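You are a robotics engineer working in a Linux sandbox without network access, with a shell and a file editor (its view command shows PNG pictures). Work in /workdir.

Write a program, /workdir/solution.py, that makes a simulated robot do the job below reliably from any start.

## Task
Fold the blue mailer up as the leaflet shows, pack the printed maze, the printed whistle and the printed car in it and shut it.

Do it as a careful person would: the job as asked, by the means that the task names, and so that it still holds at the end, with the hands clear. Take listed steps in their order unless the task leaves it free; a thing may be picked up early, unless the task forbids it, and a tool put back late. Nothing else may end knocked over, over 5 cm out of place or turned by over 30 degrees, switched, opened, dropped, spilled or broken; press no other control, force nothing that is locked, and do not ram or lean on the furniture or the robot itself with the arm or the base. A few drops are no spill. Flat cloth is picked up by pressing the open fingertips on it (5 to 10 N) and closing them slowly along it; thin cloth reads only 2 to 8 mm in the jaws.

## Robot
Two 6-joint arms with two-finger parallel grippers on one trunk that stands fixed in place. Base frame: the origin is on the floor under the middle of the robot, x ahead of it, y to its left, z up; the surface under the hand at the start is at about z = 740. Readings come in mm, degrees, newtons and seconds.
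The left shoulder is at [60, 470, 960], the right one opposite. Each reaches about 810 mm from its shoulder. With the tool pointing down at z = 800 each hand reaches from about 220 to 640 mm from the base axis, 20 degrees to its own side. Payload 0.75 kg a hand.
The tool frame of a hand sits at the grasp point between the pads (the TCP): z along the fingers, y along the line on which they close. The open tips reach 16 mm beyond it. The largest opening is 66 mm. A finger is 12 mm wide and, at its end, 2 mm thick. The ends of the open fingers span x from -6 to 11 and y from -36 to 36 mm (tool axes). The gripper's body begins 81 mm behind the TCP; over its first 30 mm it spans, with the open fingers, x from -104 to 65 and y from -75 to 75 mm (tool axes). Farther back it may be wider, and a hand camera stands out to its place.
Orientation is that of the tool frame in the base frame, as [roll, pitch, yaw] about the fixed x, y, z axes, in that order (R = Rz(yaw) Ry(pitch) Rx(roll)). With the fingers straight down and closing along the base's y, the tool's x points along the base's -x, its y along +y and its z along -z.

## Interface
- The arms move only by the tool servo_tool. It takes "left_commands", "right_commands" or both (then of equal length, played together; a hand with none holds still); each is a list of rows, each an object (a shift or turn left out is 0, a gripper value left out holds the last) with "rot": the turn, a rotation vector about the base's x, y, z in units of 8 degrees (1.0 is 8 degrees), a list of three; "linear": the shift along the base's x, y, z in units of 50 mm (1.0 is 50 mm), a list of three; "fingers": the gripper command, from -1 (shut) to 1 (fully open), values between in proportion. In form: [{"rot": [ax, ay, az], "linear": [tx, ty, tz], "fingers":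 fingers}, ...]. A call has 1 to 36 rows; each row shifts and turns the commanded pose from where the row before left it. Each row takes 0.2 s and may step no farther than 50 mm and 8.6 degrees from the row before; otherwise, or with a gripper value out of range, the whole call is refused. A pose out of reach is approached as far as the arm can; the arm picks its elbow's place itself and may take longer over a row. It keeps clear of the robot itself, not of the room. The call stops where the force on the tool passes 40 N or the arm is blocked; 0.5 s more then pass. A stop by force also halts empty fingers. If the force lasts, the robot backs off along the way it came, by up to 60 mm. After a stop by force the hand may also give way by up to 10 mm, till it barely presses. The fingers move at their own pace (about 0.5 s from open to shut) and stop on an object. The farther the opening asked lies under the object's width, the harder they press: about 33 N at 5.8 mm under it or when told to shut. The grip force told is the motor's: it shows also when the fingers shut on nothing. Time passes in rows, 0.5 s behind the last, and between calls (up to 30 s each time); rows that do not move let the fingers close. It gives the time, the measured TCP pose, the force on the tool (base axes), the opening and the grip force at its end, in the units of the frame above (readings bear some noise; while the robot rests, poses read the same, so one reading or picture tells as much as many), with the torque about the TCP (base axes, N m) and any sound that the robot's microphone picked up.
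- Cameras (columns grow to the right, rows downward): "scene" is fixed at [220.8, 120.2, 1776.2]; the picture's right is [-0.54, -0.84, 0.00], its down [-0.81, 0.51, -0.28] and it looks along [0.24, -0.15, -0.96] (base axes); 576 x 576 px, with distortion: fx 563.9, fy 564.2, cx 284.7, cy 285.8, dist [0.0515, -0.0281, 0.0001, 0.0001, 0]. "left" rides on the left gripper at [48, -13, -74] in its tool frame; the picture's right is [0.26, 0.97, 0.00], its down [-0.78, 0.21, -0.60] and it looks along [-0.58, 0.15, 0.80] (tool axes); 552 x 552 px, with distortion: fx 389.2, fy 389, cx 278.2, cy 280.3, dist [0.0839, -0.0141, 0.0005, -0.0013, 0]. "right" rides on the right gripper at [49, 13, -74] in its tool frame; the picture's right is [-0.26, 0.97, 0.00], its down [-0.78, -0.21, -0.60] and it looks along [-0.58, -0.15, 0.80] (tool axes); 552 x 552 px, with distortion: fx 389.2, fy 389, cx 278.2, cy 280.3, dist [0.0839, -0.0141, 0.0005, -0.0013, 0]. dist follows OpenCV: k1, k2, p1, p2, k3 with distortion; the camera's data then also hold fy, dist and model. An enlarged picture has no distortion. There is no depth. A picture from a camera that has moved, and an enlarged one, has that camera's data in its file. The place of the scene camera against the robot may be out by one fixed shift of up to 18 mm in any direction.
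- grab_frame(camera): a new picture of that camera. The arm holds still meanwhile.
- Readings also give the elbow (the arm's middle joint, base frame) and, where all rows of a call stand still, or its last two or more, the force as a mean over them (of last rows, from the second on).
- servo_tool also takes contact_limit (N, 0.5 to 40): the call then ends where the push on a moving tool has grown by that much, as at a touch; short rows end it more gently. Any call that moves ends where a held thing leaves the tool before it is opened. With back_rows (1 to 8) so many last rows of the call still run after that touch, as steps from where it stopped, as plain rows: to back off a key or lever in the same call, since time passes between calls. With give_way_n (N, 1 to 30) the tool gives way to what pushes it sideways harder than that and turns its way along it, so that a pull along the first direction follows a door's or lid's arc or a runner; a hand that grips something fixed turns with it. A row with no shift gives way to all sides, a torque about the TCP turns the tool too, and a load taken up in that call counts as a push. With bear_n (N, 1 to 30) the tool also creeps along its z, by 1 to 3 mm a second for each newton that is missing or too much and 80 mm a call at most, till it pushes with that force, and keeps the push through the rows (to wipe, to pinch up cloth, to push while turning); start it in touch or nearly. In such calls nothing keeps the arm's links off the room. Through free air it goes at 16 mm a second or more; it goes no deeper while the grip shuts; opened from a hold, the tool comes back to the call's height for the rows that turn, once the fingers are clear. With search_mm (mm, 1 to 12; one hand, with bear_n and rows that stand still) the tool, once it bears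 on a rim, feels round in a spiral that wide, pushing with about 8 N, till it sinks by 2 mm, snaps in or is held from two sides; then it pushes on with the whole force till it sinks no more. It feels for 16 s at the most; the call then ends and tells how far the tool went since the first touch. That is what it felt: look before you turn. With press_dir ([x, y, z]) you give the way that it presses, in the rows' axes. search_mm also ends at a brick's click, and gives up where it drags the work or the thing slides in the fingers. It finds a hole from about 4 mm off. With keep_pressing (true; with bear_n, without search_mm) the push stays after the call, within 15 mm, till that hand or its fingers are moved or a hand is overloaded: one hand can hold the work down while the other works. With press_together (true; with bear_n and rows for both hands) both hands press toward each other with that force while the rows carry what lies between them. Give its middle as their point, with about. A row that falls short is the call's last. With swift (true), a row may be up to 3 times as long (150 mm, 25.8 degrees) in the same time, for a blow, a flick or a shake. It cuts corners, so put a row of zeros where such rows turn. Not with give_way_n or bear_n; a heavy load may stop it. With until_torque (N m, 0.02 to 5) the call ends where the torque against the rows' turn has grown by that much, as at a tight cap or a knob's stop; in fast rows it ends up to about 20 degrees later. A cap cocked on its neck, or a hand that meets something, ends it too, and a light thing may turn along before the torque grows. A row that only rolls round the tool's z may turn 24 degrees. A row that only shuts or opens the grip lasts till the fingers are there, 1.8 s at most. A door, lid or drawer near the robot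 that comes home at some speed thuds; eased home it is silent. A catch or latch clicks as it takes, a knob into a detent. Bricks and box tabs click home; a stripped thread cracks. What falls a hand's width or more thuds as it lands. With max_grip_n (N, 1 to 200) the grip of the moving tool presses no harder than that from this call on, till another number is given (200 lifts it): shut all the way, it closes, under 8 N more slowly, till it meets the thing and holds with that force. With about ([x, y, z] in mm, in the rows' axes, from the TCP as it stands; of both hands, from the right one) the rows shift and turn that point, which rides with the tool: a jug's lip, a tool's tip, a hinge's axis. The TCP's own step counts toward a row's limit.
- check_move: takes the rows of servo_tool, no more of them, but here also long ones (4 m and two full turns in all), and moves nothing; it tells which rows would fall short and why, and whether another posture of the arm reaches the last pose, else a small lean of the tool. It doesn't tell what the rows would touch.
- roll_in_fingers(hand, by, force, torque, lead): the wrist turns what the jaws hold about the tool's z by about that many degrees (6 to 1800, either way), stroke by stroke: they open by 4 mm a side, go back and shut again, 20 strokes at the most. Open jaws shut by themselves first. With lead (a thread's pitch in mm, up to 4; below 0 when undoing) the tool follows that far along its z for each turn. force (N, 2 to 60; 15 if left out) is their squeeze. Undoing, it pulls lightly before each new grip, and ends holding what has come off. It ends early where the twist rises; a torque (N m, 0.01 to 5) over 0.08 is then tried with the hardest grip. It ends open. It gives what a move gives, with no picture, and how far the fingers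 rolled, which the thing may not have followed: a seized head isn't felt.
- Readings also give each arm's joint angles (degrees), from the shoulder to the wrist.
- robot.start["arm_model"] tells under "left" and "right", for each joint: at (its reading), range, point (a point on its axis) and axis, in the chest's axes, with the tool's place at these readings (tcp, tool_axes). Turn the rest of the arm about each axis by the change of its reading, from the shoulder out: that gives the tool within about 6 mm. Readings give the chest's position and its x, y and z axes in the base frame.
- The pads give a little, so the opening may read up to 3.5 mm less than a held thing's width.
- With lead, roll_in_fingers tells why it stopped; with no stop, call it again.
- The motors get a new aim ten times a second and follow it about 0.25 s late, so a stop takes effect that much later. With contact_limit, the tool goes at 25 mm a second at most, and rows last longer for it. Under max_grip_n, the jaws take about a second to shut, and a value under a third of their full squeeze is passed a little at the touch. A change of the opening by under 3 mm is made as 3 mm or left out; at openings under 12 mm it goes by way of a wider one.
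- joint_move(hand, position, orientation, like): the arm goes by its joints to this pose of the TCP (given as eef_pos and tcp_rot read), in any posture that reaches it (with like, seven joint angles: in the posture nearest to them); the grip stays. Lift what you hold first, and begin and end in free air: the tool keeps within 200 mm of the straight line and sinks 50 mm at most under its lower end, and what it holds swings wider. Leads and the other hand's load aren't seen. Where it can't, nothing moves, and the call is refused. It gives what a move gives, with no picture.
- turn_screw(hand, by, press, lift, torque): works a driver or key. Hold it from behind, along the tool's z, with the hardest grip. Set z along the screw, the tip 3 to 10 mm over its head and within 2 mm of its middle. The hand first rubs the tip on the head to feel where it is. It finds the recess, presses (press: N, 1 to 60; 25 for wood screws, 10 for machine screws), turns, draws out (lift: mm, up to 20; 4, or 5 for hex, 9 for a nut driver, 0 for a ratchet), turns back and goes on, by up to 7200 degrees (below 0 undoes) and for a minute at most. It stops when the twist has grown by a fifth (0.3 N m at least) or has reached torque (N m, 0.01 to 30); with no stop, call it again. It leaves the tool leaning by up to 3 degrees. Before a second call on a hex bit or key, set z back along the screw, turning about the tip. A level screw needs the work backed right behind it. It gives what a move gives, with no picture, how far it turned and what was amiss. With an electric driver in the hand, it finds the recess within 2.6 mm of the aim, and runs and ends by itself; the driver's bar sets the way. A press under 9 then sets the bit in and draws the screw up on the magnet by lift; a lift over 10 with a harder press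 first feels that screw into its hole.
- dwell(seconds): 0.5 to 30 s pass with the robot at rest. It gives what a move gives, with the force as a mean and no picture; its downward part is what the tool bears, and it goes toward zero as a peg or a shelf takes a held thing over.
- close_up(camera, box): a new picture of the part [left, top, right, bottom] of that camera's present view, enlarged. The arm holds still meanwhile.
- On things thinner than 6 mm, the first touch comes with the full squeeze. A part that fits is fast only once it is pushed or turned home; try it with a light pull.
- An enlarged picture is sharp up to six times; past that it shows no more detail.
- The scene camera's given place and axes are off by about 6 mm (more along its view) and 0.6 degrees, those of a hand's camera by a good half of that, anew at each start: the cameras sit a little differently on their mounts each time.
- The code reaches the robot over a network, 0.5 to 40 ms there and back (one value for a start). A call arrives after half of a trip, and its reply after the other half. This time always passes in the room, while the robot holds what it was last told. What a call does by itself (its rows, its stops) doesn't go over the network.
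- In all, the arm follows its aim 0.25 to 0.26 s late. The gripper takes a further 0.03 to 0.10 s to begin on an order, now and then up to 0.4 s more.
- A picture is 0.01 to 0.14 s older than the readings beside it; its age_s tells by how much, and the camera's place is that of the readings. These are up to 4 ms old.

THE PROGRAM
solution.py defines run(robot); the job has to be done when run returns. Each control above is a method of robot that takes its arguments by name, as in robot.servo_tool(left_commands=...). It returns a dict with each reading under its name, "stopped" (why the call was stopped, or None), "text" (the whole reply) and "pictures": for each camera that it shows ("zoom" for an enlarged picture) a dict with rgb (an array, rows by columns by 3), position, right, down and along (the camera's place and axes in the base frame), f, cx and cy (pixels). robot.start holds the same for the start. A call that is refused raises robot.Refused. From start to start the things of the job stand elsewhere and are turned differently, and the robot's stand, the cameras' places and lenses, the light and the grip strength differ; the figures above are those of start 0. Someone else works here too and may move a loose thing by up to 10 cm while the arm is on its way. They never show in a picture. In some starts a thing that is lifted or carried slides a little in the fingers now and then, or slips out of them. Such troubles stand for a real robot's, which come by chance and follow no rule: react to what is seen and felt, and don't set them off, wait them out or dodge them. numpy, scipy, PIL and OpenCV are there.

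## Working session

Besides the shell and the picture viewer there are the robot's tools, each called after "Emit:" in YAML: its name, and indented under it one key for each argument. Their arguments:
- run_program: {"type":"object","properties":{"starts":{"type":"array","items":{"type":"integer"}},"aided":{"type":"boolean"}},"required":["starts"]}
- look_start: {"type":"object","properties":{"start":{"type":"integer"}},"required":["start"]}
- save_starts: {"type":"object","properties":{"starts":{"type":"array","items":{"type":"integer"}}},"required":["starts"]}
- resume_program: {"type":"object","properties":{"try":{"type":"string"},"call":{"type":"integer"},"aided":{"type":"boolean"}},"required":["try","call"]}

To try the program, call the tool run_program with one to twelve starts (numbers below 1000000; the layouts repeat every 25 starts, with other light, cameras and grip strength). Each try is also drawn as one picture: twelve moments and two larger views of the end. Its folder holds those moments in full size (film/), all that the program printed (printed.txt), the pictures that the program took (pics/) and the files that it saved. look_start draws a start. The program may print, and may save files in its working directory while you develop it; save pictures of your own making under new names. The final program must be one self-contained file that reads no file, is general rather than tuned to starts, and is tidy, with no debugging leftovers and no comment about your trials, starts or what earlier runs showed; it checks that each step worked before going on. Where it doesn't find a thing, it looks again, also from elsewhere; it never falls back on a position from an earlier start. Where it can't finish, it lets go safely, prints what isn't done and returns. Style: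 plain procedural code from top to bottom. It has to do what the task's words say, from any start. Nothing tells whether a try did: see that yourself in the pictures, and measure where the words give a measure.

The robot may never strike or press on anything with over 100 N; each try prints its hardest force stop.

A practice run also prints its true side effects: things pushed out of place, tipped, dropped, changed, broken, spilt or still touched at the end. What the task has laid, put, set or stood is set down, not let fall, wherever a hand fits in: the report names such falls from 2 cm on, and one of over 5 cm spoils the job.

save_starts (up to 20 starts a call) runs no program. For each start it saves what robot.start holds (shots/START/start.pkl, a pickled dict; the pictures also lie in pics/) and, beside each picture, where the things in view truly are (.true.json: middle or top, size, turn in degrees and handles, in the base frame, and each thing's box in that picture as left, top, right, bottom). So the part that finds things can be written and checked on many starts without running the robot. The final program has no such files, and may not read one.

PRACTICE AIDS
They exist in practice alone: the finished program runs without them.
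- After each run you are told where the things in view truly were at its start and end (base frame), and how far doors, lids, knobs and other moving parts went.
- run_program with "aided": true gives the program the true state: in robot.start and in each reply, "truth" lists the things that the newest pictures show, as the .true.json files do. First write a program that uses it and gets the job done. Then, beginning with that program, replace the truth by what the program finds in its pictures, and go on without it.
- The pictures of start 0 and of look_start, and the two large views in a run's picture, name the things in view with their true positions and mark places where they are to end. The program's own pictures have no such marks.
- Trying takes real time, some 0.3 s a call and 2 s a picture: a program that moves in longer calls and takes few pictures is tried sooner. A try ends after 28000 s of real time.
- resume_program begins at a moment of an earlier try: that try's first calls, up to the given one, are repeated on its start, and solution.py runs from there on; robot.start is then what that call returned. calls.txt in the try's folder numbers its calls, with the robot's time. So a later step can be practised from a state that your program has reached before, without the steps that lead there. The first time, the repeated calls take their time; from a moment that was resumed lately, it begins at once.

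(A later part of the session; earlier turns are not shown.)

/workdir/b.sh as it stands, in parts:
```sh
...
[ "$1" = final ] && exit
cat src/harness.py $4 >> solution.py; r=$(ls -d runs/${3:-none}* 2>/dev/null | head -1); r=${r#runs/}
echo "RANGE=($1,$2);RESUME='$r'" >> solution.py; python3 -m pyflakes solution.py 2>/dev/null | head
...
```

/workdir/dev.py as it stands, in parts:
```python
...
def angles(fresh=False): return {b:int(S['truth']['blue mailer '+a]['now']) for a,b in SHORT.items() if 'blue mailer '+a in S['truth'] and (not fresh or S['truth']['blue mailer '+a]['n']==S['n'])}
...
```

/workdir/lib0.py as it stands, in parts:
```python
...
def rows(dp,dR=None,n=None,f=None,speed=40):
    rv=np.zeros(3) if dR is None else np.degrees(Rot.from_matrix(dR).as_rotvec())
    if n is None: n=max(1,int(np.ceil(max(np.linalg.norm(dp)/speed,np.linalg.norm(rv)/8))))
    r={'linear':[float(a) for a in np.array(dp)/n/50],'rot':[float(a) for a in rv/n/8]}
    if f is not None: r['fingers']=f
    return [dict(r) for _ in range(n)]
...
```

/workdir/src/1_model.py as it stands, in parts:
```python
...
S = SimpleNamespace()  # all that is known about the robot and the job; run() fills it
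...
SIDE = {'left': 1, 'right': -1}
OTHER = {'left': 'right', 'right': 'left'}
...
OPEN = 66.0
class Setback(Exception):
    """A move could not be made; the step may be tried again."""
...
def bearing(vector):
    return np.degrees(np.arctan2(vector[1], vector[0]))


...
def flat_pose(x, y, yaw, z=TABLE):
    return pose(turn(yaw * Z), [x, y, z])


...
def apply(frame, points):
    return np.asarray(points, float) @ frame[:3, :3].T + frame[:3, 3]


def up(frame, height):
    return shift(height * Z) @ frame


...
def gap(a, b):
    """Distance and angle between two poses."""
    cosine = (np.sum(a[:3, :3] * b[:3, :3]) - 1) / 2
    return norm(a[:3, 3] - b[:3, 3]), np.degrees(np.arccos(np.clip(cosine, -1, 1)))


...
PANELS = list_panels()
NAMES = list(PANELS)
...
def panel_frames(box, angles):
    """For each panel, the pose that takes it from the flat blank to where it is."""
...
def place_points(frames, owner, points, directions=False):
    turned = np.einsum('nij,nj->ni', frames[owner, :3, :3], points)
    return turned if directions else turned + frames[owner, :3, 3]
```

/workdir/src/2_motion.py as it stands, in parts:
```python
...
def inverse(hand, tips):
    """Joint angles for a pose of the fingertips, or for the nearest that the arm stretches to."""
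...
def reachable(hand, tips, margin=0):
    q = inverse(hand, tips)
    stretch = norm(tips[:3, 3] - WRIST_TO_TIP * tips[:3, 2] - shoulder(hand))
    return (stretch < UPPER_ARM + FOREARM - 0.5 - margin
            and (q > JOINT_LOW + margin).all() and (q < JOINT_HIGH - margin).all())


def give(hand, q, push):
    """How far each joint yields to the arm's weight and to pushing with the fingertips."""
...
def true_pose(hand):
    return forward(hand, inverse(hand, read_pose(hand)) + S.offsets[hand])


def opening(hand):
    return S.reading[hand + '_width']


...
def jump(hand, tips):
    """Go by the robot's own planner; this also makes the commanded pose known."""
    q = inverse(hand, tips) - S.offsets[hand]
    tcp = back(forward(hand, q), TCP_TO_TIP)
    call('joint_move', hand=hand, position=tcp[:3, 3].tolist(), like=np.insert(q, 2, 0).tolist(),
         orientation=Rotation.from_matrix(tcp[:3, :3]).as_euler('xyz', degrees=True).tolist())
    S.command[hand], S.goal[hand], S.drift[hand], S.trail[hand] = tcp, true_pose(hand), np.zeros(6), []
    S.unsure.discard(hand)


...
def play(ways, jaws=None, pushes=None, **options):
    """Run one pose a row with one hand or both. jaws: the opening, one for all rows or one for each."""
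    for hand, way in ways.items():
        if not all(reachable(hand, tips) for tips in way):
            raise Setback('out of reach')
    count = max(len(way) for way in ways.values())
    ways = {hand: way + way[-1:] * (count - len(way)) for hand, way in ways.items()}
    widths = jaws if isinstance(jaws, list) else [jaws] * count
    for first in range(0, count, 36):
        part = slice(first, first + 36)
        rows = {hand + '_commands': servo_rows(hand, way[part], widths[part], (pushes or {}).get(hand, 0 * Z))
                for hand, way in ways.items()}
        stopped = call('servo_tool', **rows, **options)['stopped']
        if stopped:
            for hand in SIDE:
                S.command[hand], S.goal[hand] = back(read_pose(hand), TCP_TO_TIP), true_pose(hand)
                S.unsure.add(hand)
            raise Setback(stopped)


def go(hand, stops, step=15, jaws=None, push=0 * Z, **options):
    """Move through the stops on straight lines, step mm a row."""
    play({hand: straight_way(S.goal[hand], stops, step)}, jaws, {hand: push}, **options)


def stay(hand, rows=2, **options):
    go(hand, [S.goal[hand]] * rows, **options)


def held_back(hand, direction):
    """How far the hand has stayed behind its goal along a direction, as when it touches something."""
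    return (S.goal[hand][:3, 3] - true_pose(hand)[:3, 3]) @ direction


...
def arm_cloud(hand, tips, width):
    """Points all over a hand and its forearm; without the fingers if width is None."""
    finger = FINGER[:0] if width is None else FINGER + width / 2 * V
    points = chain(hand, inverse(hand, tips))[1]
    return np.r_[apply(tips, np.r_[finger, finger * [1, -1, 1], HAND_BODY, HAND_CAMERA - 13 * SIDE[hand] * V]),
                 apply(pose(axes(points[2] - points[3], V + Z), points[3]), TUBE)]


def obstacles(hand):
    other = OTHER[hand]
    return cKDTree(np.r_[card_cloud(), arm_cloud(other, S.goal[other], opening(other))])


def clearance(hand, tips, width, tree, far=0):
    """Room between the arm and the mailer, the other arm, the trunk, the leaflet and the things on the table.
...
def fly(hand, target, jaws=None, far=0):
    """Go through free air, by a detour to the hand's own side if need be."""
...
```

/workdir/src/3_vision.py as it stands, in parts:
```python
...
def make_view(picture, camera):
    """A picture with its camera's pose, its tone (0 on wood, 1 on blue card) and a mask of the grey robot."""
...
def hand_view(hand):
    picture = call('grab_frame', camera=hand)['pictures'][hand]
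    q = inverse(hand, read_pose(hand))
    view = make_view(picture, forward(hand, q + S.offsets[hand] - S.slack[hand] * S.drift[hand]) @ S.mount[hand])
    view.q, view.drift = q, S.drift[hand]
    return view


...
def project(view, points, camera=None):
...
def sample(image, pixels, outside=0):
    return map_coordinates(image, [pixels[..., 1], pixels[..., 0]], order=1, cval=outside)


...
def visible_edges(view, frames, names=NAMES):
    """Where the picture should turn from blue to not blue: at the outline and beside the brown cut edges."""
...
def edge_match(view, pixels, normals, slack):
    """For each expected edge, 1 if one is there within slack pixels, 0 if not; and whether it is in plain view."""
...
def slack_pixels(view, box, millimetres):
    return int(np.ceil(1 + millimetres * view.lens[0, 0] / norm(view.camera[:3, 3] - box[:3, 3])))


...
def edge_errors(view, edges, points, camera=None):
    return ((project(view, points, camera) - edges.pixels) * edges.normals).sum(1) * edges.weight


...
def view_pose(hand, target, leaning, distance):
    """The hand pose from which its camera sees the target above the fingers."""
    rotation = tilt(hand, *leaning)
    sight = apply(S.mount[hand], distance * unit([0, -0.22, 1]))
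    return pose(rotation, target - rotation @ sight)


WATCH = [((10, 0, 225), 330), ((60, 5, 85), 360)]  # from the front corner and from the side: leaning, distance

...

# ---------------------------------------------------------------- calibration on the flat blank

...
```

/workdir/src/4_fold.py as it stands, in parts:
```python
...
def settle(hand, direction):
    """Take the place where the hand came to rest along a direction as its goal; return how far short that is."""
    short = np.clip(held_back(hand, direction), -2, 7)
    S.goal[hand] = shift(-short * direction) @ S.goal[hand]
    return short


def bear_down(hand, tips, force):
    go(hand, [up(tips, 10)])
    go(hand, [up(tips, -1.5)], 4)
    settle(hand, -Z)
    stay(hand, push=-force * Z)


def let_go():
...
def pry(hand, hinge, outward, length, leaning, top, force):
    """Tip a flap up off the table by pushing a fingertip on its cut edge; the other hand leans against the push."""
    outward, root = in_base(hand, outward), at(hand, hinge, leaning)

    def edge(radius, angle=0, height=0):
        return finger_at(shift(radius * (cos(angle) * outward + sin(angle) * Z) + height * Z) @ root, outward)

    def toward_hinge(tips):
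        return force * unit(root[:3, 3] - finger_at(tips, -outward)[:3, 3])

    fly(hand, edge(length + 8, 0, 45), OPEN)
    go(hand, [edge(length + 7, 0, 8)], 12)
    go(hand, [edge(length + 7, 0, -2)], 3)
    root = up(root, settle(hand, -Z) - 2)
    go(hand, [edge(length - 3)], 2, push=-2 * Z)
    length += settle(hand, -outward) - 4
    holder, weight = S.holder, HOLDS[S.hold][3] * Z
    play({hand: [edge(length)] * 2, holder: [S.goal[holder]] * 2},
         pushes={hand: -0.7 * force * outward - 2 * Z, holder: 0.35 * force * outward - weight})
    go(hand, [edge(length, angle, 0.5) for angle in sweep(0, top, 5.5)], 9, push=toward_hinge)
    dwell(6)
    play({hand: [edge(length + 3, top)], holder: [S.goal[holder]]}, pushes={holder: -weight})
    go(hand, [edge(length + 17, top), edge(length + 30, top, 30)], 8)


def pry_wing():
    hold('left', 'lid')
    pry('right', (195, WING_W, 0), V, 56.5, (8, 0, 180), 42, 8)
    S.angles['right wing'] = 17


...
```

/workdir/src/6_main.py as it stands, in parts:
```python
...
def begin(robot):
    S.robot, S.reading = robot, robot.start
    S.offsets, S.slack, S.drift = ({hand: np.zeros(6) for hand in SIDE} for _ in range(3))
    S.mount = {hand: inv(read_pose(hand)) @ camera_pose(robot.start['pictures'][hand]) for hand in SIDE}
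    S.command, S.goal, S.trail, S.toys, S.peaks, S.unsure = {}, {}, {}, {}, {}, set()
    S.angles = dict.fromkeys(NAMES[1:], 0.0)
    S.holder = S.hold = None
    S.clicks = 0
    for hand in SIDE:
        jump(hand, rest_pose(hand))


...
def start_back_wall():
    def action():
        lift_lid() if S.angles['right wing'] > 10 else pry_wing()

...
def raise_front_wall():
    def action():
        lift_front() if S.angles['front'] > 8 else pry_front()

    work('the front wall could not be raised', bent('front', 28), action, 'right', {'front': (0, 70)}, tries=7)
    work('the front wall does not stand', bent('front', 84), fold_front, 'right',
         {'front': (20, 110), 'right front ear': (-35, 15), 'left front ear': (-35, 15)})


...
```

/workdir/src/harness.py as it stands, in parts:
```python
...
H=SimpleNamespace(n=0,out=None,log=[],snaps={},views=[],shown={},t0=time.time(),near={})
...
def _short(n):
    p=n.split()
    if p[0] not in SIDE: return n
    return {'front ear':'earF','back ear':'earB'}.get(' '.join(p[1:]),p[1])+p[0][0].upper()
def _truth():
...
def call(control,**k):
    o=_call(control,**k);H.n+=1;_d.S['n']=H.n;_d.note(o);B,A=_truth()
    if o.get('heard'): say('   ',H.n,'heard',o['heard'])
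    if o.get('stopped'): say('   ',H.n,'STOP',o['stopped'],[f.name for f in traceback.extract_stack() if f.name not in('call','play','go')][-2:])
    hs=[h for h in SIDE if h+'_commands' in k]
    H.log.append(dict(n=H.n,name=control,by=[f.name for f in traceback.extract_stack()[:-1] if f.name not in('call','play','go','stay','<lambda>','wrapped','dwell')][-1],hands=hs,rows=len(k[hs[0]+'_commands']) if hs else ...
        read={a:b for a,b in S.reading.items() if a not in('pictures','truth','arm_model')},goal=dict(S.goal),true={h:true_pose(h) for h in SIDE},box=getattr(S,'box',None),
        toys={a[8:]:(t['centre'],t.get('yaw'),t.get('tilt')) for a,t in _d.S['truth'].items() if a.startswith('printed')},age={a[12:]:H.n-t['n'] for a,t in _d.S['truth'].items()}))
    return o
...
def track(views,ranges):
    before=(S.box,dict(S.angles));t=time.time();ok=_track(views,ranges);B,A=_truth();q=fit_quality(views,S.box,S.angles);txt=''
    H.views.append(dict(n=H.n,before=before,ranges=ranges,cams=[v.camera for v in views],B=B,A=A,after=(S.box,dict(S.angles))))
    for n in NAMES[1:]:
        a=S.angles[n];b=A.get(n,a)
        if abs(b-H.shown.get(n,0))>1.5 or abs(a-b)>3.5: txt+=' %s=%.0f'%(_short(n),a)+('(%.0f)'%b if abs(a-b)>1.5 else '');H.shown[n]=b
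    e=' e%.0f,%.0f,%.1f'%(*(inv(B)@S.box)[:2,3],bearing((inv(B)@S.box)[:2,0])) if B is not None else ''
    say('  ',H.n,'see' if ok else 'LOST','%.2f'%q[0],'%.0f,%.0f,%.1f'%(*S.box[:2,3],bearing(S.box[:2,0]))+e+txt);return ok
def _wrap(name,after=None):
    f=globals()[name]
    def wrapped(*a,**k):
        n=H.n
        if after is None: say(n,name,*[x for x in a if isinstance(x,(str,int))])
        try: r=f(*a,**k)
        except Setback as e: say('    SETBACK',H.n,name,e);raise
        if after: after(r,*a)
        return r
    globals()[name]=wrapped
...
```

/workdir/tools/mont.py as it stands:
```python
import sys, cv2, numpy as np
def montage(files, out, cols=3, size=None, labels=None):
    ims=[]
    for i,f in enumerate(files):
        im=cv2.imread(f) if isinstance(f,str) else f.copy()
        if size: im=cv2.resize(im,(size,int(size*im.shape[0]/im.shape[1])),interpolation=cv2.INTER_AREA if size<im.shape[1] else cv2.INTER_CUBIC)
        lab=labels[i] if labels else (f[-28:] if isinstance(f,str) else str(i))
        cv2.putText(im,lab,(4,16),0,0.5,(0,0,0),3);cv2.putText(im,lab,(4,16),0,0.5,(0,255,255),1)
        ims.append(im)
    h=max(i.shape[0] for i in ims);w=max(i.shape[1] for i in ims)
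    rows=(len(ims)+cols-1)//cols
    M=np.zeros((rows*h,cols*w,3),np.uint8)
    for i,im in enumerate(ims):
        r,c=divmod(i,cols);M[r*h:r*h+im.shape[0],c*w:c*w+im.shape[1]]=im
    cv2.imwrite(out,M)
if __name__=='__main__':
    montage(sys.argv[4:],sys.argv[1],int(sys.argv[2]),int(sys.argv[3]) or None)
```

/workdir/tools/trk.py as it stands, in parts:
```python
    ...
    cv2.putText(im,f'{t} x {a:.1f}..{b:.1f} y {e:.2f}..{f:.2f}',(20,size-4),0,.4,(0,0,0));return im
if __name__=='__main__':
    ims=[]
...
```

```bash
cd /workdir && ls runs/065*/pics | head -30; ls runs/065*/pics | wc -l; cat runs/065*/calls.txt | sed -n 98,145p | cut -c1-150; cat tools/rd.py; cat tools/angs.py
```

```text
124_right.json
124_right.png
133_right.json
133_right.png
135_right.json
135_right.png
148_right.json
148_right.png
150_right.json
150_right.png
160_right.json
160_right.png
163_right.json
163_right.png
173_right.json
173_right.png
175_right.json
175_right.png
183_right.json
183_right.png
185_right.json
185_right.png
194_right.json
194_right.png
196_right.json
196_right.png
204_right.json
204_right.png
206_right.json
206_right.png
54
98 181.8 s grab_frame
99 185.6 s servo_tool
100 188.9 s servo_tool
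101 189.7 s servo_tool
102 191.3 s servo_tool
103 192.4 s servo_tool
104 193.4 s servo_tool
105 195.4 s servo_tool
106 195.4 s grab_frame
107 200.2 s servo_tool
108 200.2 s grab_frame
109 204.3 s servo_tool
110 205.7 s servo_tool
111 207.0 s servo_tool
112 208.5 s servo_tool
113 209.5 s servo_tool
114 211.6 s servo_tool
115 218.1 s dwell
116 218.9 s servo_tool
117 220.8 s servo_tool
118 223.4 s servo_tool
119 223.4 s grab_frame
120 228.2 s servo_tool
121 228.2 s grab_frame
122 231.4 s servo_tool
123 235.2 s servo_tool
124 237.2 s servo_tool
125 237.9 s servo_tool
126 239.4 s servo_tool
127 240.6 s servo_tool
128 241.5 s servo_tool
129 243.5 s servo_tool
130 243.5 s grab_frame
131 248.3 s servo_tool
132 248.3 s grab_frame
133 252.0 s servo_tool
134 253.3 s servo_tool
135 258.5 s servo_tool
136 265.5 s servo_tool
137 281.0 s dwell
138 285.2 s servo_tool
139 288.8 s servo_tool
140 288.8 s grab_frame
141 293.6 s servo_tool
142 293.7 s grab_frame
143 298.6 s servo_tool
144 299.4 s joint_move
145 302.1 s servo_tool
import sys,glob,pickle,json,numpy as np,cv2
sys.path.insert(0,'/workdir');sys.path.insert(0,'/workdir/tools')
from mont import montage
from model import *
np.set_printoptions(precision=1,suppress=True,linewidth=200)
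def loadcam(f):
    cam={k:(np.array(v) if isinstance(v,list) else v) for k,v in json.load(open(f[:-3]+'json')).items()};cam['rgb']=cv2.imread(f)[...,::-1].copy();return cam
def loadrun(d):
    L=pickle.load(open(d+'/log.pkl','rb'));F=[f for f in sorted(glob.glob(d+'/pics/*.png')) if not f.split('/')[-1].startswith('000')]
    P=[l for l in L if l['name'] in('grab_frame','close_up')]
    assert len(P)==len(F),(len(P),len(F))
    for l,f in zip(P,F): l['cam']=loadcam(f);l['file']=f
    return L,P
def tcp(r,h): return hom(Rot.from_euler('xyz',r[h+'_tcp_rot'],degrees=True).as_matrix(),r[h+'_eef_pos'])
def last(): return sorted(glob.glob('/workdir/runs/*'))[-1]
import sys,pickle,glob
sys.path.insert(0,'/workdir')
from dev import SHORT
d=glob.glob('/workdir/runs/%s_*'%sys.argv[1])[0];a,b=int(sys.argv[2]),int(sys.argv[3]);names=sys.argv[4:]
inv={v:k for k,v in SHORT.items()}
for l in pickle.load(open(d+'/log.pkl','rb')):
    if a<=l['n']<=b:
        T=l['state']['truth'];print(l['n'],l['name'][:5],'t=%.0f'%l['read']['clock'],*['%s=%.1f%s'%(k,T['blue mailer '+inv[k]]['now'],'' if T['blue mailer '+inv[k]]['n']==l['n'] else '?') for k in names])
```

```bash
cd /workdir && cat > tools/v.py <<'E'
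"""shared dev helpers: load final sources as module P, reload tracker inputs of a run"""
import sys,glob,pickle,json,types,numpy as np,cv2
sys.path.insert(0,'/workdir');sys.path.insert(0,'/workdir/tools')
np.set_printoptions(precision=1,suppress=True,linewidth=200)
P=types.ModuleType('P');exec(compile(''.join(open(f).read() for f in sorted(glob.glob('/workdir/src/[1-6]_*.py'))),'P','exec'),P.__dict__)
def rundir(r): return glob.glob('/workdir/runs/%s_*'%r)[0] if r else sorted(glob.glob('/workdir/runs/*'))[-1]
def loadcam(f):
    cam={k:(np.array(v) if isinstance(v,list) else v) for k,v in json.load(open(f[:-3]+'json')).items()};cam['rgb']=cv2.imread(f)[...,::-1].copy();return cam
def log(r): return pickle.load(open(rundir(r)+'/log.pkl','rb'))
def grabs(r):
    d=rundir(r);G=[l['n'] for l in log(r) if l['name'] in('grab_frame','close_up')]
    F=sorted((f for f in glob.glob(d+'/pics/*.png')),key=lambda f:int(f.split('/')[-1].split('_')[0]))
    F=F[len(F)-len(G):];return dict(zip(G,F))
def tracks(r,only=None):
    g=grabs(r);out=[]
    for t in pickle.load(open(rundir(r)+'/views.pkl','rb')):
        if only and t['n'] not in only: continue
        ns=t.get('ns') or [n for n in g if n<=t['n']][-len(t['cams']):]
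        t['files']=[g[n] for n in ns];t['run']=r;out.append(t)
    return out
def views(t): return [P.make_view(loadcam(f),c) for f,c in zip(t['files'],t['cams'])]
def short(n):
    p=n.split()
    if p[0] not in P.SIDE: return n
    return {'front ear':'earF','back ear':'earB'}.get(' '.join(p[1:]),p[1])+p[0][0].upper()
def overlay(v,box,ang,scale=1.5,img=None,col=(0,255,0)):
    if img is None: img=cv2.resize(np.clip(v.rgb[...,::-1]*1.2,0,255).astype(np.uint8),None,fx=scale,fy=scale,interpolation=cv2.INTER_CUBIC)
    e=P.visible_edges(v,P.panel_frames(box,ang));m,iv=P.edge_match(v,e.pixels,e.normals,P.slack_pixels(v,box,2))
    for p,a,b in zip(e.pixels,m,iv):
        if np.all(abs(p)<3000): cv2.circle(img,tuple(np.round((p+.5)*scale-.5).astype(int).tolist()),1,col if a>.3 else (0,0,255) if b else (128,128,128),-1)
    return img
if __name__=='__main__':
    r=sys.argv[1];rows=[]
    for t in tracks(r,[int(a) for a in sys.argv[2:]]):
        rows.append(np.hstack([overlay(v,*t['after'],scale=1.3) for v in views(t)[-2:]]))
    cv2.imwrite('/workdir/view/a.png',np.vstack(rows))
E
python3 tools/v.py 065 121 142
cat > tools/lg.py <<'E'
"""lg.py RUN a b names...: truth angles, forces and tracking per call"""
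from v import *
r,a,b=sys.argv[1],int(sys.argv[2]),int(sys.argv[3]);inv=np.linalg.inv
for l in log(r):
    if a<=l['n']<=b and l['name']!='grab_frame':
        A={short(k):v for k,v in l['A'].items()};s='%d %s %s r%d'%(l['n'],l['by'][:11],''.join(h[0] for h in l['hands']),l['rows'])
        if l['B'] is not None: s+=' B%.0f,%.0f,%.1f'%(*l['B'][:2,3],P.bearing(l['B'][:2,0]))
        for h in (l['hands'] or []):
            if l['by']=='fly': continue
            T=inv(l['box'])@l['true'][h];G=inv(l['box'])@l['goal'][h];s+=' %s%s d%s F%s w%.0f'%(h[0],T[:3,3].round().astype(int),(T-G)[:3,3],np.round(l['read'][h+'_ft_force']).astype(int),l['read'][h+'_width'])
        print(s,*['%s=%.0f'%(k,A[k]) for k in sys.argv[4:]])
E
python3 tools/lg.py 065 99 138 wingR back lid
```

```text
99 fly r r16 B302,-101,1.0 wingR=0 back=0 lid=0
100 fly l r14 B303,-101,1.0 wingR=0 back=0 lid=0
101 hold l r1 B303,-101,1.0 l[190  53  89] d[-0.5 -2.   2.9] F[-13  12   2] w0 wingR=0 back=0 lid=0
102 bear_down l r5 B303,-101,1.0 l[189  52  21] d[-1.1 -2.7  5.2] F[-8  8  4] w0 wingR=0 back=0 lid=0
103 bear_down l r3 B303,-101,1.0 l[191  50  14] d[ 0.9 -4.7  9.3] F[ 3 -3  3] w0 wingR=0 back=0 lid=0
104 bear_down l r2 B301,-99,1.1 l[187  56   2] d[-2.5  1.2 -9.2] F[ 1 -3 14] w0 wingR=1 back=-0 lid=0
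105 fly r r7 B302,-99,1.1 wingR=1 back=-0 lid=0
107 fly r r21 B301,-99,1.1 wingR=1 back=-0 lid=0
109 fly r r16 B301,-99,1.2 wingR=1 back=-0 lid=0
110 pry r r4 B301,-99,1.1 r[ 195 -114   14] d[-0.2 -0.5  1.6] F[-2 -2  4] w66 wingR=1 back=-0 lid=0
111 pry r r4 B301,-99,1.1 r[ 196 -113    5] d[0.5 0.3 2.3] F[0 0 4] w66 wingR=1 back=-0 lid=0
112 pry r r5 B301,-99,1.2 r[ 195 -105    5] d[-0.3 -2.5 -0.1] F[-9 -5  2] w66 wingR=1 back=-0 lid=0
113 pry lr r2 B301,-99,1.2 l[189  54   2] d[-2.7  1.2 -9.3] F[ 8 -4 16] w0 r[ 195 -105    5] d[-0.3 -0.5  0.1] F[ -8 -13   2] w66 wingR=1 back=-0 lid=0
114 pry r r8 B301,-99,1.0 r[188 -77  41] d[-7.4 13.7 -0.9] F[-3 -1 -4] w66 wingR=11 back=-0 lid=0
115 pry  r0 B301,-99,1.0 wingR=11 back=-0 lid=0
116 pry lr r1 B301,-99,1.0 l[189  55   2] d[-2.8  1.4 -9.3] F[ 12 -12  15] w0 r[195 -93  43] d[ 0.2 -0.9 -0.4] F[11  6 -4] w66 wingR=11 back=-0 lid=0
117 pry r r7 B301,-99,1.0 r[ 196 -113   91] d[ 1.1 -0.5 -1.1] F[-1  0 -6] w66 wingR=11 back=-0 lid=0
118 fly r r10 B301,-99,1.0 wingR=11 back=-0 lid=0
120 fly r r21 B301,-99,0.9 wingR=11 back=-0 lid=0
122 retreat l r11 B301,-99,0.9 l[188  52  84] d[-3.2 -0.3 -1.4] F[-1  0 -4] w0 wingR=11 back=-0 lid=0
123 fly r r16 B301,-99,0.9 wingR=11 back=-0 lid=0
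124 fly l r7 B301,-99,0.9 wingR=11 back=-0 lid=0
125 hold l r1 B301,-99,0.9 l[-29  48  85] d[-1.1  2.8 -0.8] F[ 5 -9 -3] w0 wingR=11 back=-0 lid=0
126 bear_down l r5 B301,-99,0.9 l[-29  46  17] d[-1.   1.5  1.6] F[-1  2  4] w0 wingR=11 back=-0 lid=0
127 bear_down l r3 B301,-99,0.9 l[-28  44   7] d[-0.5 -1.   2.4] F[-4  8  4] w0 wingR=11 back=-0 lid=0
128 bear_down l r2 B301,-99,0.9 l[-29  45   2] d[-1.1  0.1 -4.5] F[  5 -10  16] w0 wingR=11 back=0 lid=0
129 fly r r7 B301,-99,0.9 wingR=11 back=0 lid=0
131 fly r r21 B301,-99,0.9 wingR=11 back=0 lid=0
133 fly r r14 B301,-98,0.9 wingR=11 back=0 lid=0
134 lift_lid r r4 B301,-98,0.9 r[ 191 -142   39] d[ 1.7 -0.4  1.8] F[-8 -1  4] w66 wingR=11 back=0 lid=-0
135 lift_lid r r23 B309,-91,8.3 r[178 -70  54] d[-0.  -0.   0.4] F[ 5  2 -1] w66 wingR=10 back=-0 lid=-0
136 lift_lid r r32 B309,-91,8.3 r[ 30 -75 133] d[1.6 0.  1.7] F[ 8  1 -6] w66 wingR=10 back=-0 lid=-0
137 lift_lid  r0 B309,-91,8.3 wingR=10 back=-0 lid=-0
138 lift_lid r r18 B309,-91,8.4 r[ 134 -170  113] d[2.1 0.2 3.1] F[-2  1  2] w66 wingR=10 back=-0 lid=-0
```

View /workdir/view/a.png

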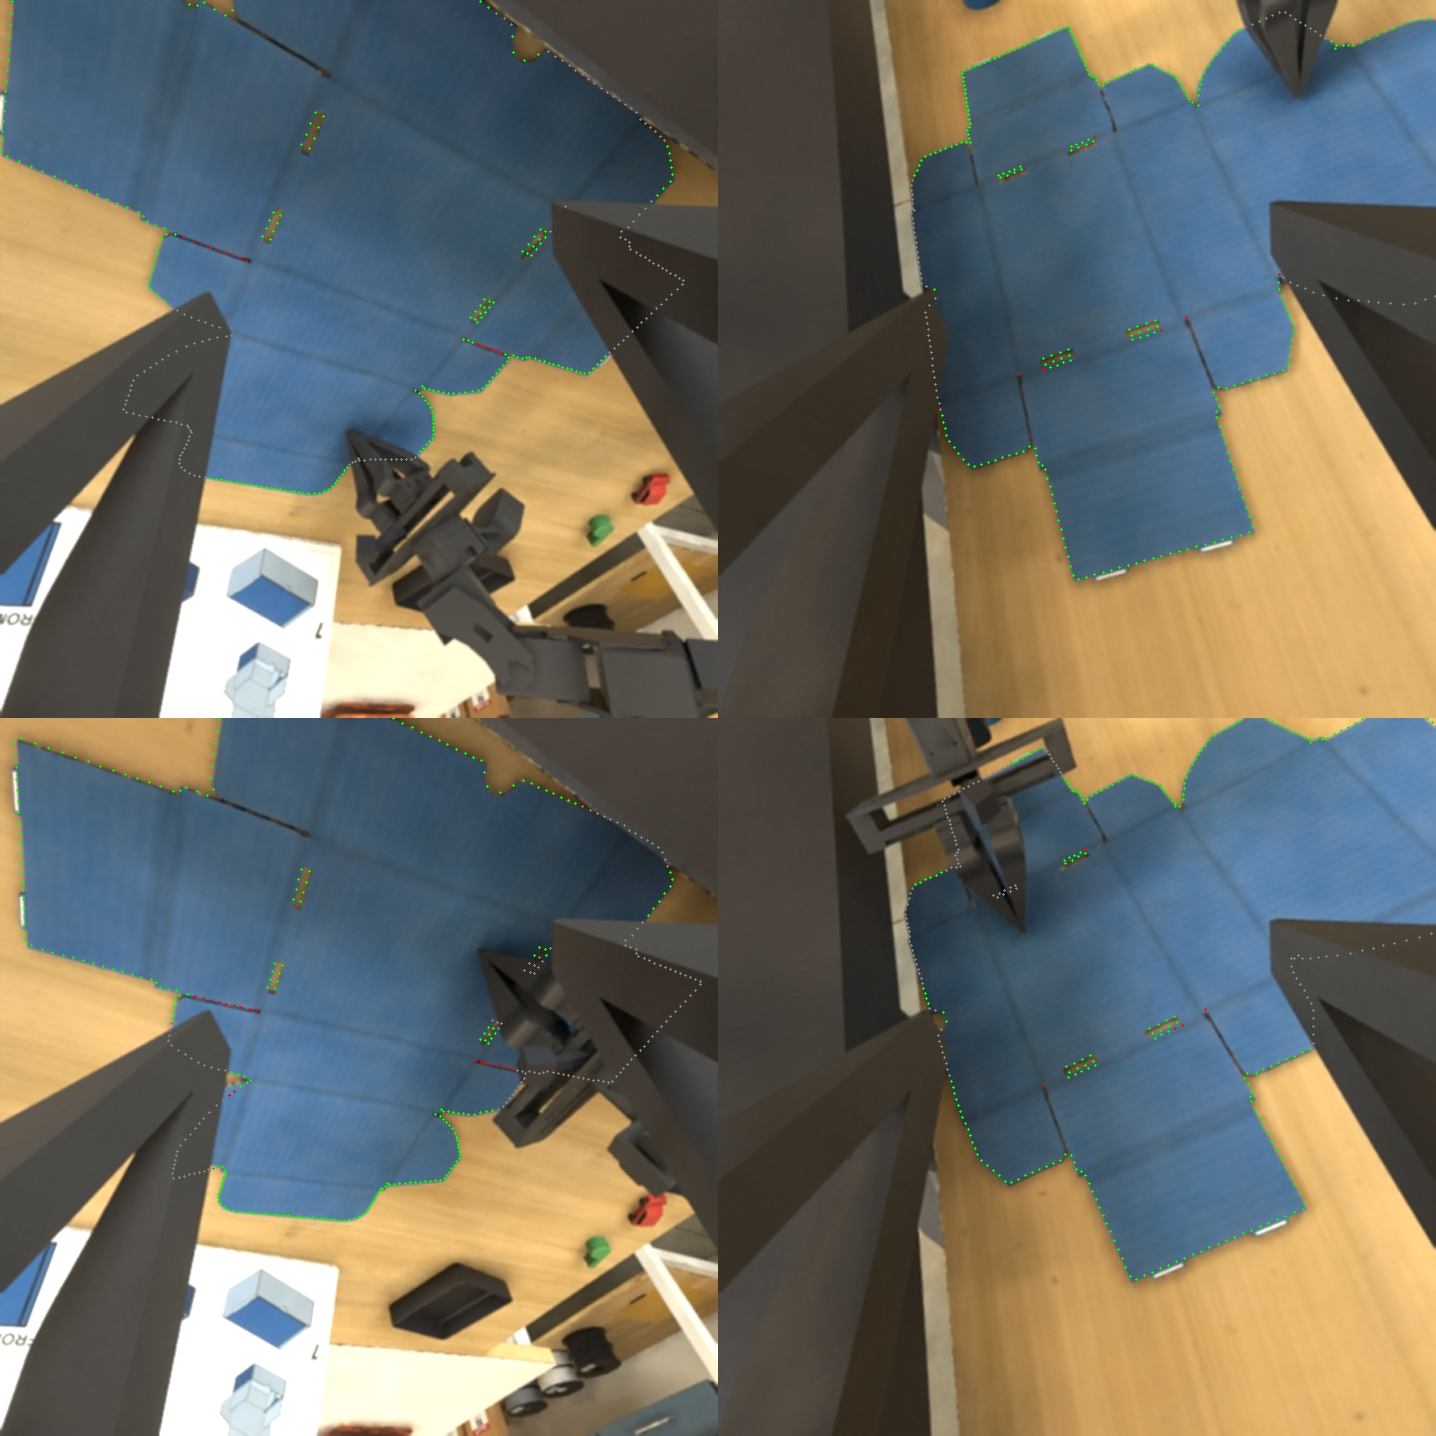

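```bash
cd /workdir/tools && cat > t1.py <<'E'
from v import *
L=log('065');off=pickle.load(open(rundir('065')+'/snaps.pkl','rb'))[3][1]['offsets']
np.set_printoptions(precision=2)
for l in L:
    if l['n'] in (100,101,102,103,104,124,125,126,127,110,111):
        h=l['hands'][0];a=P.inverse(h,l['goal'][h]);b=P.inverse(h,l['true'][h]);print(l['n'],a.round(),a-b,P.give(h,a,np.zeros(3)))
E
python3 t1.py; sed -n 60,130p ../dev.py
```

```text
100 [ 43.  60.  39.  24.  61. 127.] [-0.23  0.48 -0.45  0.22  0.32  0.1 ] [ 0.   -1.92 -0.34  0.19  0.    0.  ]
101 [ 43.  60.  39.  24.  61. 127.] [-0.24  0.35 -0.19  0.27  0.39 -0.07] [ 0.   -1.92 -0.34  0.19  0.    0.  ]
102 [ 43.  66.  40.  26.  54. 123.] [-0.23  0.28  0.4   0.14 -0.39  0.12] [ 0.   -1.93 -0.33  0.18  0.    0.  ]
103 [ 43.  67.  40.  26.  54. 123.] [-0.25  0.86 -0.27 -0.18  0.68  0.45] [ 0.   -1.94 -0.33  0.18  0.    0.  ]
104 [ 43.  67.  40.  26.  54. 123.] [-0.27 -0.91  0.39  0.85 -0.13  0.29] [ 0.   -1.94 -0.33  0.18  0.    0.  ]
110 [28. 43. 82.  9. 52. 21.] [ 0.04  0.01  0.38  0.1  -0.8   0.08] [ 0.   -1.59 -0.27  0.05  0.    0.  ]
111 [28. 44. 82.  9. 51. 21.] [-0.01  0.11  0.32  0.1  -0.52 -0.  ] [ 0.   -1.59 -0.26  0.05  0.    0.  ]
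124 [ 64.  34.  88.  21.  34. 141.] [ 0.09  0.34 -0.79 -0.27  0.53  0.34] [ 0.   -1.54 -0.3   0.09  0.    0.  ]
125 [ 64.  34.  88.  21.  34. 141.] [ 0.02  0.45 -1.06 -0.39  0.67  0.5 ] [ 0.   -1.54 -0.3   0.09  0.    0.  ]
126 [ 64.  42.  89.  27.  26. 133.] [-0.13  0.44 -0.42  0.7  -0.02 -0.57] [ 0.   -1.59 -0.27  0.08  0.    0.  ]
127 [ 64.  43.  89.  28.  24. 132.] [-0.13  0.24  0.12  0.55 -0.19 -0.48] [ 0.   -1.59 -0.27  0.08  0.    0.  ]
    return call('joint_move',after,hand=h,position=N[:3,3].tolist(),orientation=Rot.from_matrix(N[:3,:3]).as_euler('xyz',degrees=True).tolist(),like=np.insert(q,2,0).tolist())
def ikp(h,T): return ik(h,T@np.linalg.inv(TIPT),None)
def jdense(h,way,step,turn):
    out=[];q=S['q'][h]
    for T in way:
        r=ikp(h,T);P=[fk(h,q+t*(r-q))@TIPT for t in np.linspace(0,1,13)];g=np.array([gap(a,b) for a,b in zip(P,P[1:])]).max(0)*12
        n=max(1,int(np.ceil(max(g[0]/step,g[1]/turn,abs(r-q).max()/9))));out+=[fk(h,q+(i+1)/n*(r-q))@TIPT for i in range(n)];q=r
    return out
def move(left=None,right=None,step=25,fl=None,fr=None,turn=5,pl=None,pr=None,learn=False,joint=False,**k):
    W={h:jdense(h,w,30,6) if joint else dense(S['goal'][h],w,step,turn) for h,w in (('left',left),('right',right)) if w is not None};F={'left':fl,'right':fr};PU={'left':pl,'right':pr}
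    n=max(len(w) for w in W.values())
    for h in W: W[h]+=[W[h][-1]]*(n-len(W[h]))
    for i in range(0,n,36):
        R={};C={};bad={};FR=panel_frames(box()@shift(z=1.5),ang())
        for m in range(i,min(i+36,n)):
            if m%2==0 or m==n-1:
                Q={g:ikp(g,W[g][m]) if g in W else joints(g)+S['cal'][g][:6] for g in SIDE}
                for h in W:
                    wd=lambda g:S['o'][g+'_width'] if F[g] is None or callable(F[g]) or m<2 else 33*(F[g]+1)
                    for a,b in clear(h,Q[h],wd(h),Q[other(h)],wd(other(h)),FR).items(): bad[h[0]+'.'+a]=min(b,bad.get(h[0]+'.'+a,99))
        if bad: say('  close',S['n']+1,' '.join('%s=%.0f'%kv for kv in bad.items()))
        if any(b<4 and ('other' in a or 'trunk' in a or 'table' in a) for a,b in bad.items()): raise Abort()
        for h in W:
            q0=S['q'][h];c=S['cmd'][h];R[h+'_commands']=[];d=S['dir'][h].copy()
            for m,T in enumerate(W[h][i:i+36]):
                q=ikp(h,T)
                if gap(fk(h,q)@TIPT,T)[0]>1 or (q<LIMITS[:,0]).any() or (q>LIMITS[:,1]).any(): say('UNREACHABLE',h,T[:3,3],q);raise Abort()
                if abs(q[4])<12: say('near singular',h,q);raise Abort()
                d=np.clip(d+(q-q0)/0.08,-1,1);q0=q
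                f=np.zeros(3) if PU[h] is None else np.array(PU[h](T) if callable(PU[h]) else PU[h],float)
                N=fk(h,q-S['cal'][h][:6]+PLAY*d+SAG*gravity(h,q)+S['bias'][h]+jacobian(h,q)[0]@f/KP)
                dd,aa=gap(c,N)
                if dd>49 or aa>8.4: N=blend(c,N,min(49/(dd+1e-9),8.4/(aa+1e-9)))
                r=dict(linear=((N[:3,3]-c[:3,3])/50).tolist(),rot=(np.degrees(Rot.from_matrix(N[:3,:3]@c[:3,:3].T).as_rotvec())/8).tolist())
                if F[h] is not None: r['fingers']=float(F[h](i+m,n) if callable(F[h]) else F[h])
                R[h+'_commands'].append(r);c=N
            C[h]=(c,T,d,q0,f)
        def after(o):
            for h in W:
                S['cmd'][h],S['goal'][h],S['dir'][h],S['q'][h],S['push'][h]=C[h]
                if o['stopped']: S['cmd'][h],S['goal'][h],S['q'][h]=read_pose(h),tip(h),joints(h)+S['cal'][h][:6]
                elif learn: S['bias'][h]=S['bias'][h]+0.7*(S['q'][h]-joints(h)-S['cal'][h][:6])
        o=call('servo_tool',after,**R,**k)
        if o['stopped']:
            say('STOP',o['stopped'])
            if 'contact_limit' not in k: raise Abort()
            break
    return o
def home(fl=-1,fr=-1):
    for h,s in SIDE.items(): sync(h,hom(frame([0,0,-1],[-1,0,0]),[350,250*s,950]))
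    move([S['goal']['left']],[S['goal']['right']],fl=fl,fr=fr)
def pose(p,z,x,B=None):
    return (box() if B is None else B)@hom(frame(z,x),p)
def show(tag,h,B=None):
    o=S['o'];Bi=np.linalg.inv(box() if B is None else B);T=Bi@tip(h);G=Bi@S['goal'][h];t=S['truth']['blue mailer']
    snd=[l for l in o['text'].split('\n') if 'sound' in l or 'heard' in l]
    I=lambda v:','.join('%.0f'%a for a in v);old=S.setdefault('shown',{});new=dict(angles(True),box=I(t['centre']+[t['yaw']+90,t['tilt']]))
    say(S['n'],tag,h[0],'e',I(T[:3,3]-G[:3,3]),'F',I(Bi[:3,:3]@o[h+'_ft_force']),'w%.0f'%o[h+'_width'],' '.join(f'{a}={b}' for a,b in new.items() if (b!=old.get(a) if a=='box' else abs(b-old.get(a,0))>1) and not old.update({a:b})),*snd)
def zoom(P=None,half=190):
    if P is None: P=app(box(),[30,0,40])
    cam=S['scene'];c=project(cam,cam_pose(cam),P);r=half*cam['f']/np.linalg.norm(np.array(P)-cam['position'])
    c=np.clip(c,r,575-r)
    return call('close_up',camera='scene',box=[int(c[0]-r),int(c[1]-r),int(c[0]+r),int(c[1]+r)])
def look(h): return call('grab_frame',camera=h)
def sd(a): return np.sin(np.radians(a))
def cd(a): return np.cos(np.radians(a))
def ang():
    T={b:S['truth']['blue mailer '+a] for a,b in SHORT.items() if 'blue mailer '+a in S['truth']};A={b:t['now'] for b,t in T.items()}
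    for w in ('front','back','outerL','outerR'):
        kids=[k for k in T if k!=w and w in chain(k) and T[k]['n']>T[w]['n']] if w in T else []
        if kids:
```

```bash
cd /workdir && python3 - <<'E'
def sub(p,a,b,n=1):
    s=open(p).read();assert s.count(a)>=1,(p,a);open(p,'w').write(s.replace(a,b) if n==0 else s.replace(a,b,n))
v='src/3_vision.py';s=open(v).read()
i=s.index("WATCH = [");j=s.index("# ---------------------------------------------------------------- calibration")
s=s[:i]+'''WATCH = [(10, 0, 225), (35, 10, 200), (20, 20, 150), (60, 5, 85), (35, 5, 90), (70, 10, 140), (45, 20, 45), (15, 25, 0)]


def information(hand, tips, states, other_arm):
    """What a picture from this pose would tell about the small changes between the first state and the others."""
    view = SimpleNamespace(**{**vars(S.bare_view[hand]), 'camera': tips @ S.mount[hand]})
    edges = visible_edges(view, states[0])
    free = (sample(view.robot, edges.pixels, 1) == 0) & (cKDTree(project(view, other_arm)).query(edges.pixels)[0] > 20)
    slopes = np.array([edge_errors(view, edges, place_points(frames, edges.owner, edges.local)) * free
                       for frames in states[1:]])
    return slopes @ slopes.T


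def choose_views(hand, names, distance):
    """The two hand poses that best show where the mailer is and how far the named panels are folded."""
    frames, tree, other = panel_frames(S.box, S.angles), obstacles(hand), OTHER[hand]
    states = [frames] + [panel_frames(S.box @ flat_pose(*change, 0), S.angles) for change in (U, V, Z / 2)] + [
        panel_frames(S.box, {**S.angles, name: S.angles[name] + 2}) for name in names]
    other_arm = arm_cloud(other, S.goal[other], opening(other))[::4]
    middle = apply(S.box, [0, 30 * SIDE[hand], 30])
    targets = [middle] + [(middle + 3 * apply(frames[NAMES.index(name)], np.r_[PANELS[name][3].mean(0), 0])) / 4
                          for name in names[:2]]
    options = []
    for target in targets:
        for leaning in WATCH:
            for aside in (0, 40, 80, 130):
                tips = view_pose(hand, target + aside * SIDE[hand] * V, leaning, distance)
                if reachable(hand, tips, 6) and clearance(hand, tips, OPEN, tree) > 28:
                    options.append((tips, leaning, information(hand, tips, states, other_arm)))
                    break
    known = np.eye(len(states) - 1) / 10
    pairs = [(np.trace(inv(known + a[2] + b[2])) * (1 + gap(a[0], b[0])[1] / 200), a[0], b[0])
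             for a in options for b in options if a[1] < b[1]]
    if not pairs:
        raise Setback('no view of the mailer')
    return sorted(min(pairs, key=lambda pair: pair[0])[1:], key=lambda tips: gap(S.goal[hand], tips)[1])


def look(hand, ranges=None):
    """See how the mailer stands, with one hand's camera from two places; if in doubt, look from elsewhere too."""
    views = []
    for distance in (300, 400):
        for tips in choose_views(hand, list(ranges or {}), distance):
            fly(hand, tips, OPEN)
            views.append(hand_view(hand))
        if track(views, ranges or {}):
            return
    raise Setback('the mailer is not where it was')


'''+s[j:]
s=s.replace("""            for hand in SIDE:
                S.goal[hand] = true_pose(hand)
            if misfit""","""            for hand, found in sightings.items():
                S.goal[hand], view = true_pose(hand), found[0][0]
                S.bare_view[hand] = SimpleNamespace(lens=view.lens, dist=view.dist,
                                                    robot=np.min([view.robot for view, _ in found], 0))
            if misfit""")
open(v,'w').write(s)
sub('src/6_main.py',"S.command, S.goal, S.trail, S.toys, S.peaks, S.unsure = {}, {}, {}, {}, {}, set()","S.command, S.goal, S.trail, S.bare_view, S.toys, S.peaks = {}, {}, {}, {}, {}, {}")
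sub('src/2_motion.py',"    S.unsure.discard(hand)\n","")
sub('src/2_motion.py',"                S.unsure.add(hand)\n","")
f='src/4_fold.py'
sub(f,"""    go(hand, [up(tips, 10)])
    go(hand, [up(tips, -1.5)], 4)
    settle(hand, -Z)
    stay(hand, push=-force * Z)
""","""    go(hand, [up(tips, 10)])
    go(hand, [tips], 4)
    stay(hand, push=-10 * Z)
    settle(hand, -Z)
    stay(hand, push=-force * Z)
""")
sub(f,"""    go(hand, [edge(length + 7, 0, -2)], 3)
    root = up(root, settle(hand, -Z) - 2)
""","""    go(hand, [edge(length + 7)], 3)
    stay(hand, push=-7 * Z)
    root = up(root, settle(hand, -Z))
""")
sub(f,"short = np.clip(held_back(hand, direction), -2, 7)","short = np.clip(held_back(hand, direction), -5, 7)")
sub(f,"(8, 0, 180), 42, 8)","(8, 0, 180), 42, 10)")
sub('src/6_main.py',"S.angles['right wing'] > 10 else","S.angles['right wing'] > 14 else")
h='src/harness.py'
sub(h,"goal=dict(S.goal),","goal=dict(S.goal),cmd=dict(S.command),drift=dict(S.drift),off=dict(S.offsets),")
sub(h,"H.views.append(dict(n=H.n,","H.views.append(dict(n=H.n,ns=[v.n for v in views],")
sub(h,"def _wrap(name","_hv=hand_view\ndef hand_view(h):\n    v=_hv(h);v.n=H.n;return v\ndef _wrap(name")
E
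cat coll.py
```

```text
import numpy as np
from scipy.spatial import cKDTree
from arm import *
def loft(secs,step=6):
    P=[]
    for a,b in zip(secs,secs[1:]):
        for t in np.linspace(0,1,int((b[0]-a[0])/step)+2):
            d,x0,x1,y0,y1=np.array(a)*(1-t)+np.array(b)*t
            X=np.linspace(x0,x1,int(abs(x1-x0)/step)+2);Y=np.linspace(y0,y1,int(abs(y1-y0)/step)+2)
            P+=[(x,y,-d) for i,x in enumerate(X) for j,y in enumerate(Y) if t in(0,1) or i in(0,len(X)-1) or j in(0,len(Y)-1)]
    return np.array(P)
FING=loft([(0,-5,6,0,2),(50,-24,15,5,24),(72,-32,25,7,26.5),(90,-25,20,5,27)],4)
def blk(d0,d1,*a): return loft([(d0,*a),(d1,*a)])
PARTS=dict(rail=blk(90,118,-22,18,-77,77),housing=np.r_[blk(110,157,-120,-65,-25,25),blk(118,150,-65,-22,-20,20)],body=blk(118,216,-30,28,-32,32))
CUBE=np.r_[blk(84,110,37,61,-12,12),blk(98,108,18,37,-4,4)]
def parts(h,q,w):
    T,el,wr=fk(h,q,True);T=T@hom(np.eye(3),[0,0,TIP]);f=FING+[0,w/2,0]
    D={k:app(T,v) for k,v in dict(PARTS,cube=CUBE+[0,-13*SIDE[h],0],finger=np.r_[f,f*[1,-1,1]]).items()}
    z=unit(el-wr);R=frame(z,[0.1,0.2,1]);D['forearm']=app(hom(R,wr),[(30*np.cos(a),30*np.sin(a),l) for a in np.arange(0,6.28,.35) for l in range(-25,300,12)])
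    return D
def poly_dist(poly,P):
    a=poly[None];e=np.roll(poly,-1,0)[None]-a;d=P[:,None,:2]-a;t=np.clip((d*e).sum(2)/(e*e).sum(2),0,1)
    r=np.linalg.norm(d-t[...,None]*e,axis=2).min(1)*~inside(poly,P);return np.hypot(r,P[:,2])-1.5
def clear(h,q,w,qo,wo,F,skip=()):
    D=parts(h,q,w);O=parts('left' if h=='right' else 'right',qo,wo);names=[k for k in O for _ in O[k]];tree=cKDTree(np.concatenate(list(O.values())));out={}
    for k,P in D.items():
        d,i=tree.query(P,distance_upper_bound=15);j=d.argmin()
        if d[j]<15: out[k+'/other.'+names[i[j]]]=d[j]
        t=np.hypot(np.maximum(P[:,0]-175,0),np.maximum(abs(P[:,2]-860)-30,0)).min()
        if t<12: out[k+'/trunk']=t
        if k!='finger':
            if P[:,2].min()<748: out[k+'/table']=P[:,2].min()-740
            for n,T in F.items():
                Q=app(np.linalg.inv(T),P);Q=Q[abs(Q[:,2])<8]
                if len(Q) and n not in skip:
                    t=poly_dist(PANELS[n][3],Q).min()
                    if t<5: out[k+'/'+n]=t
    return out
```

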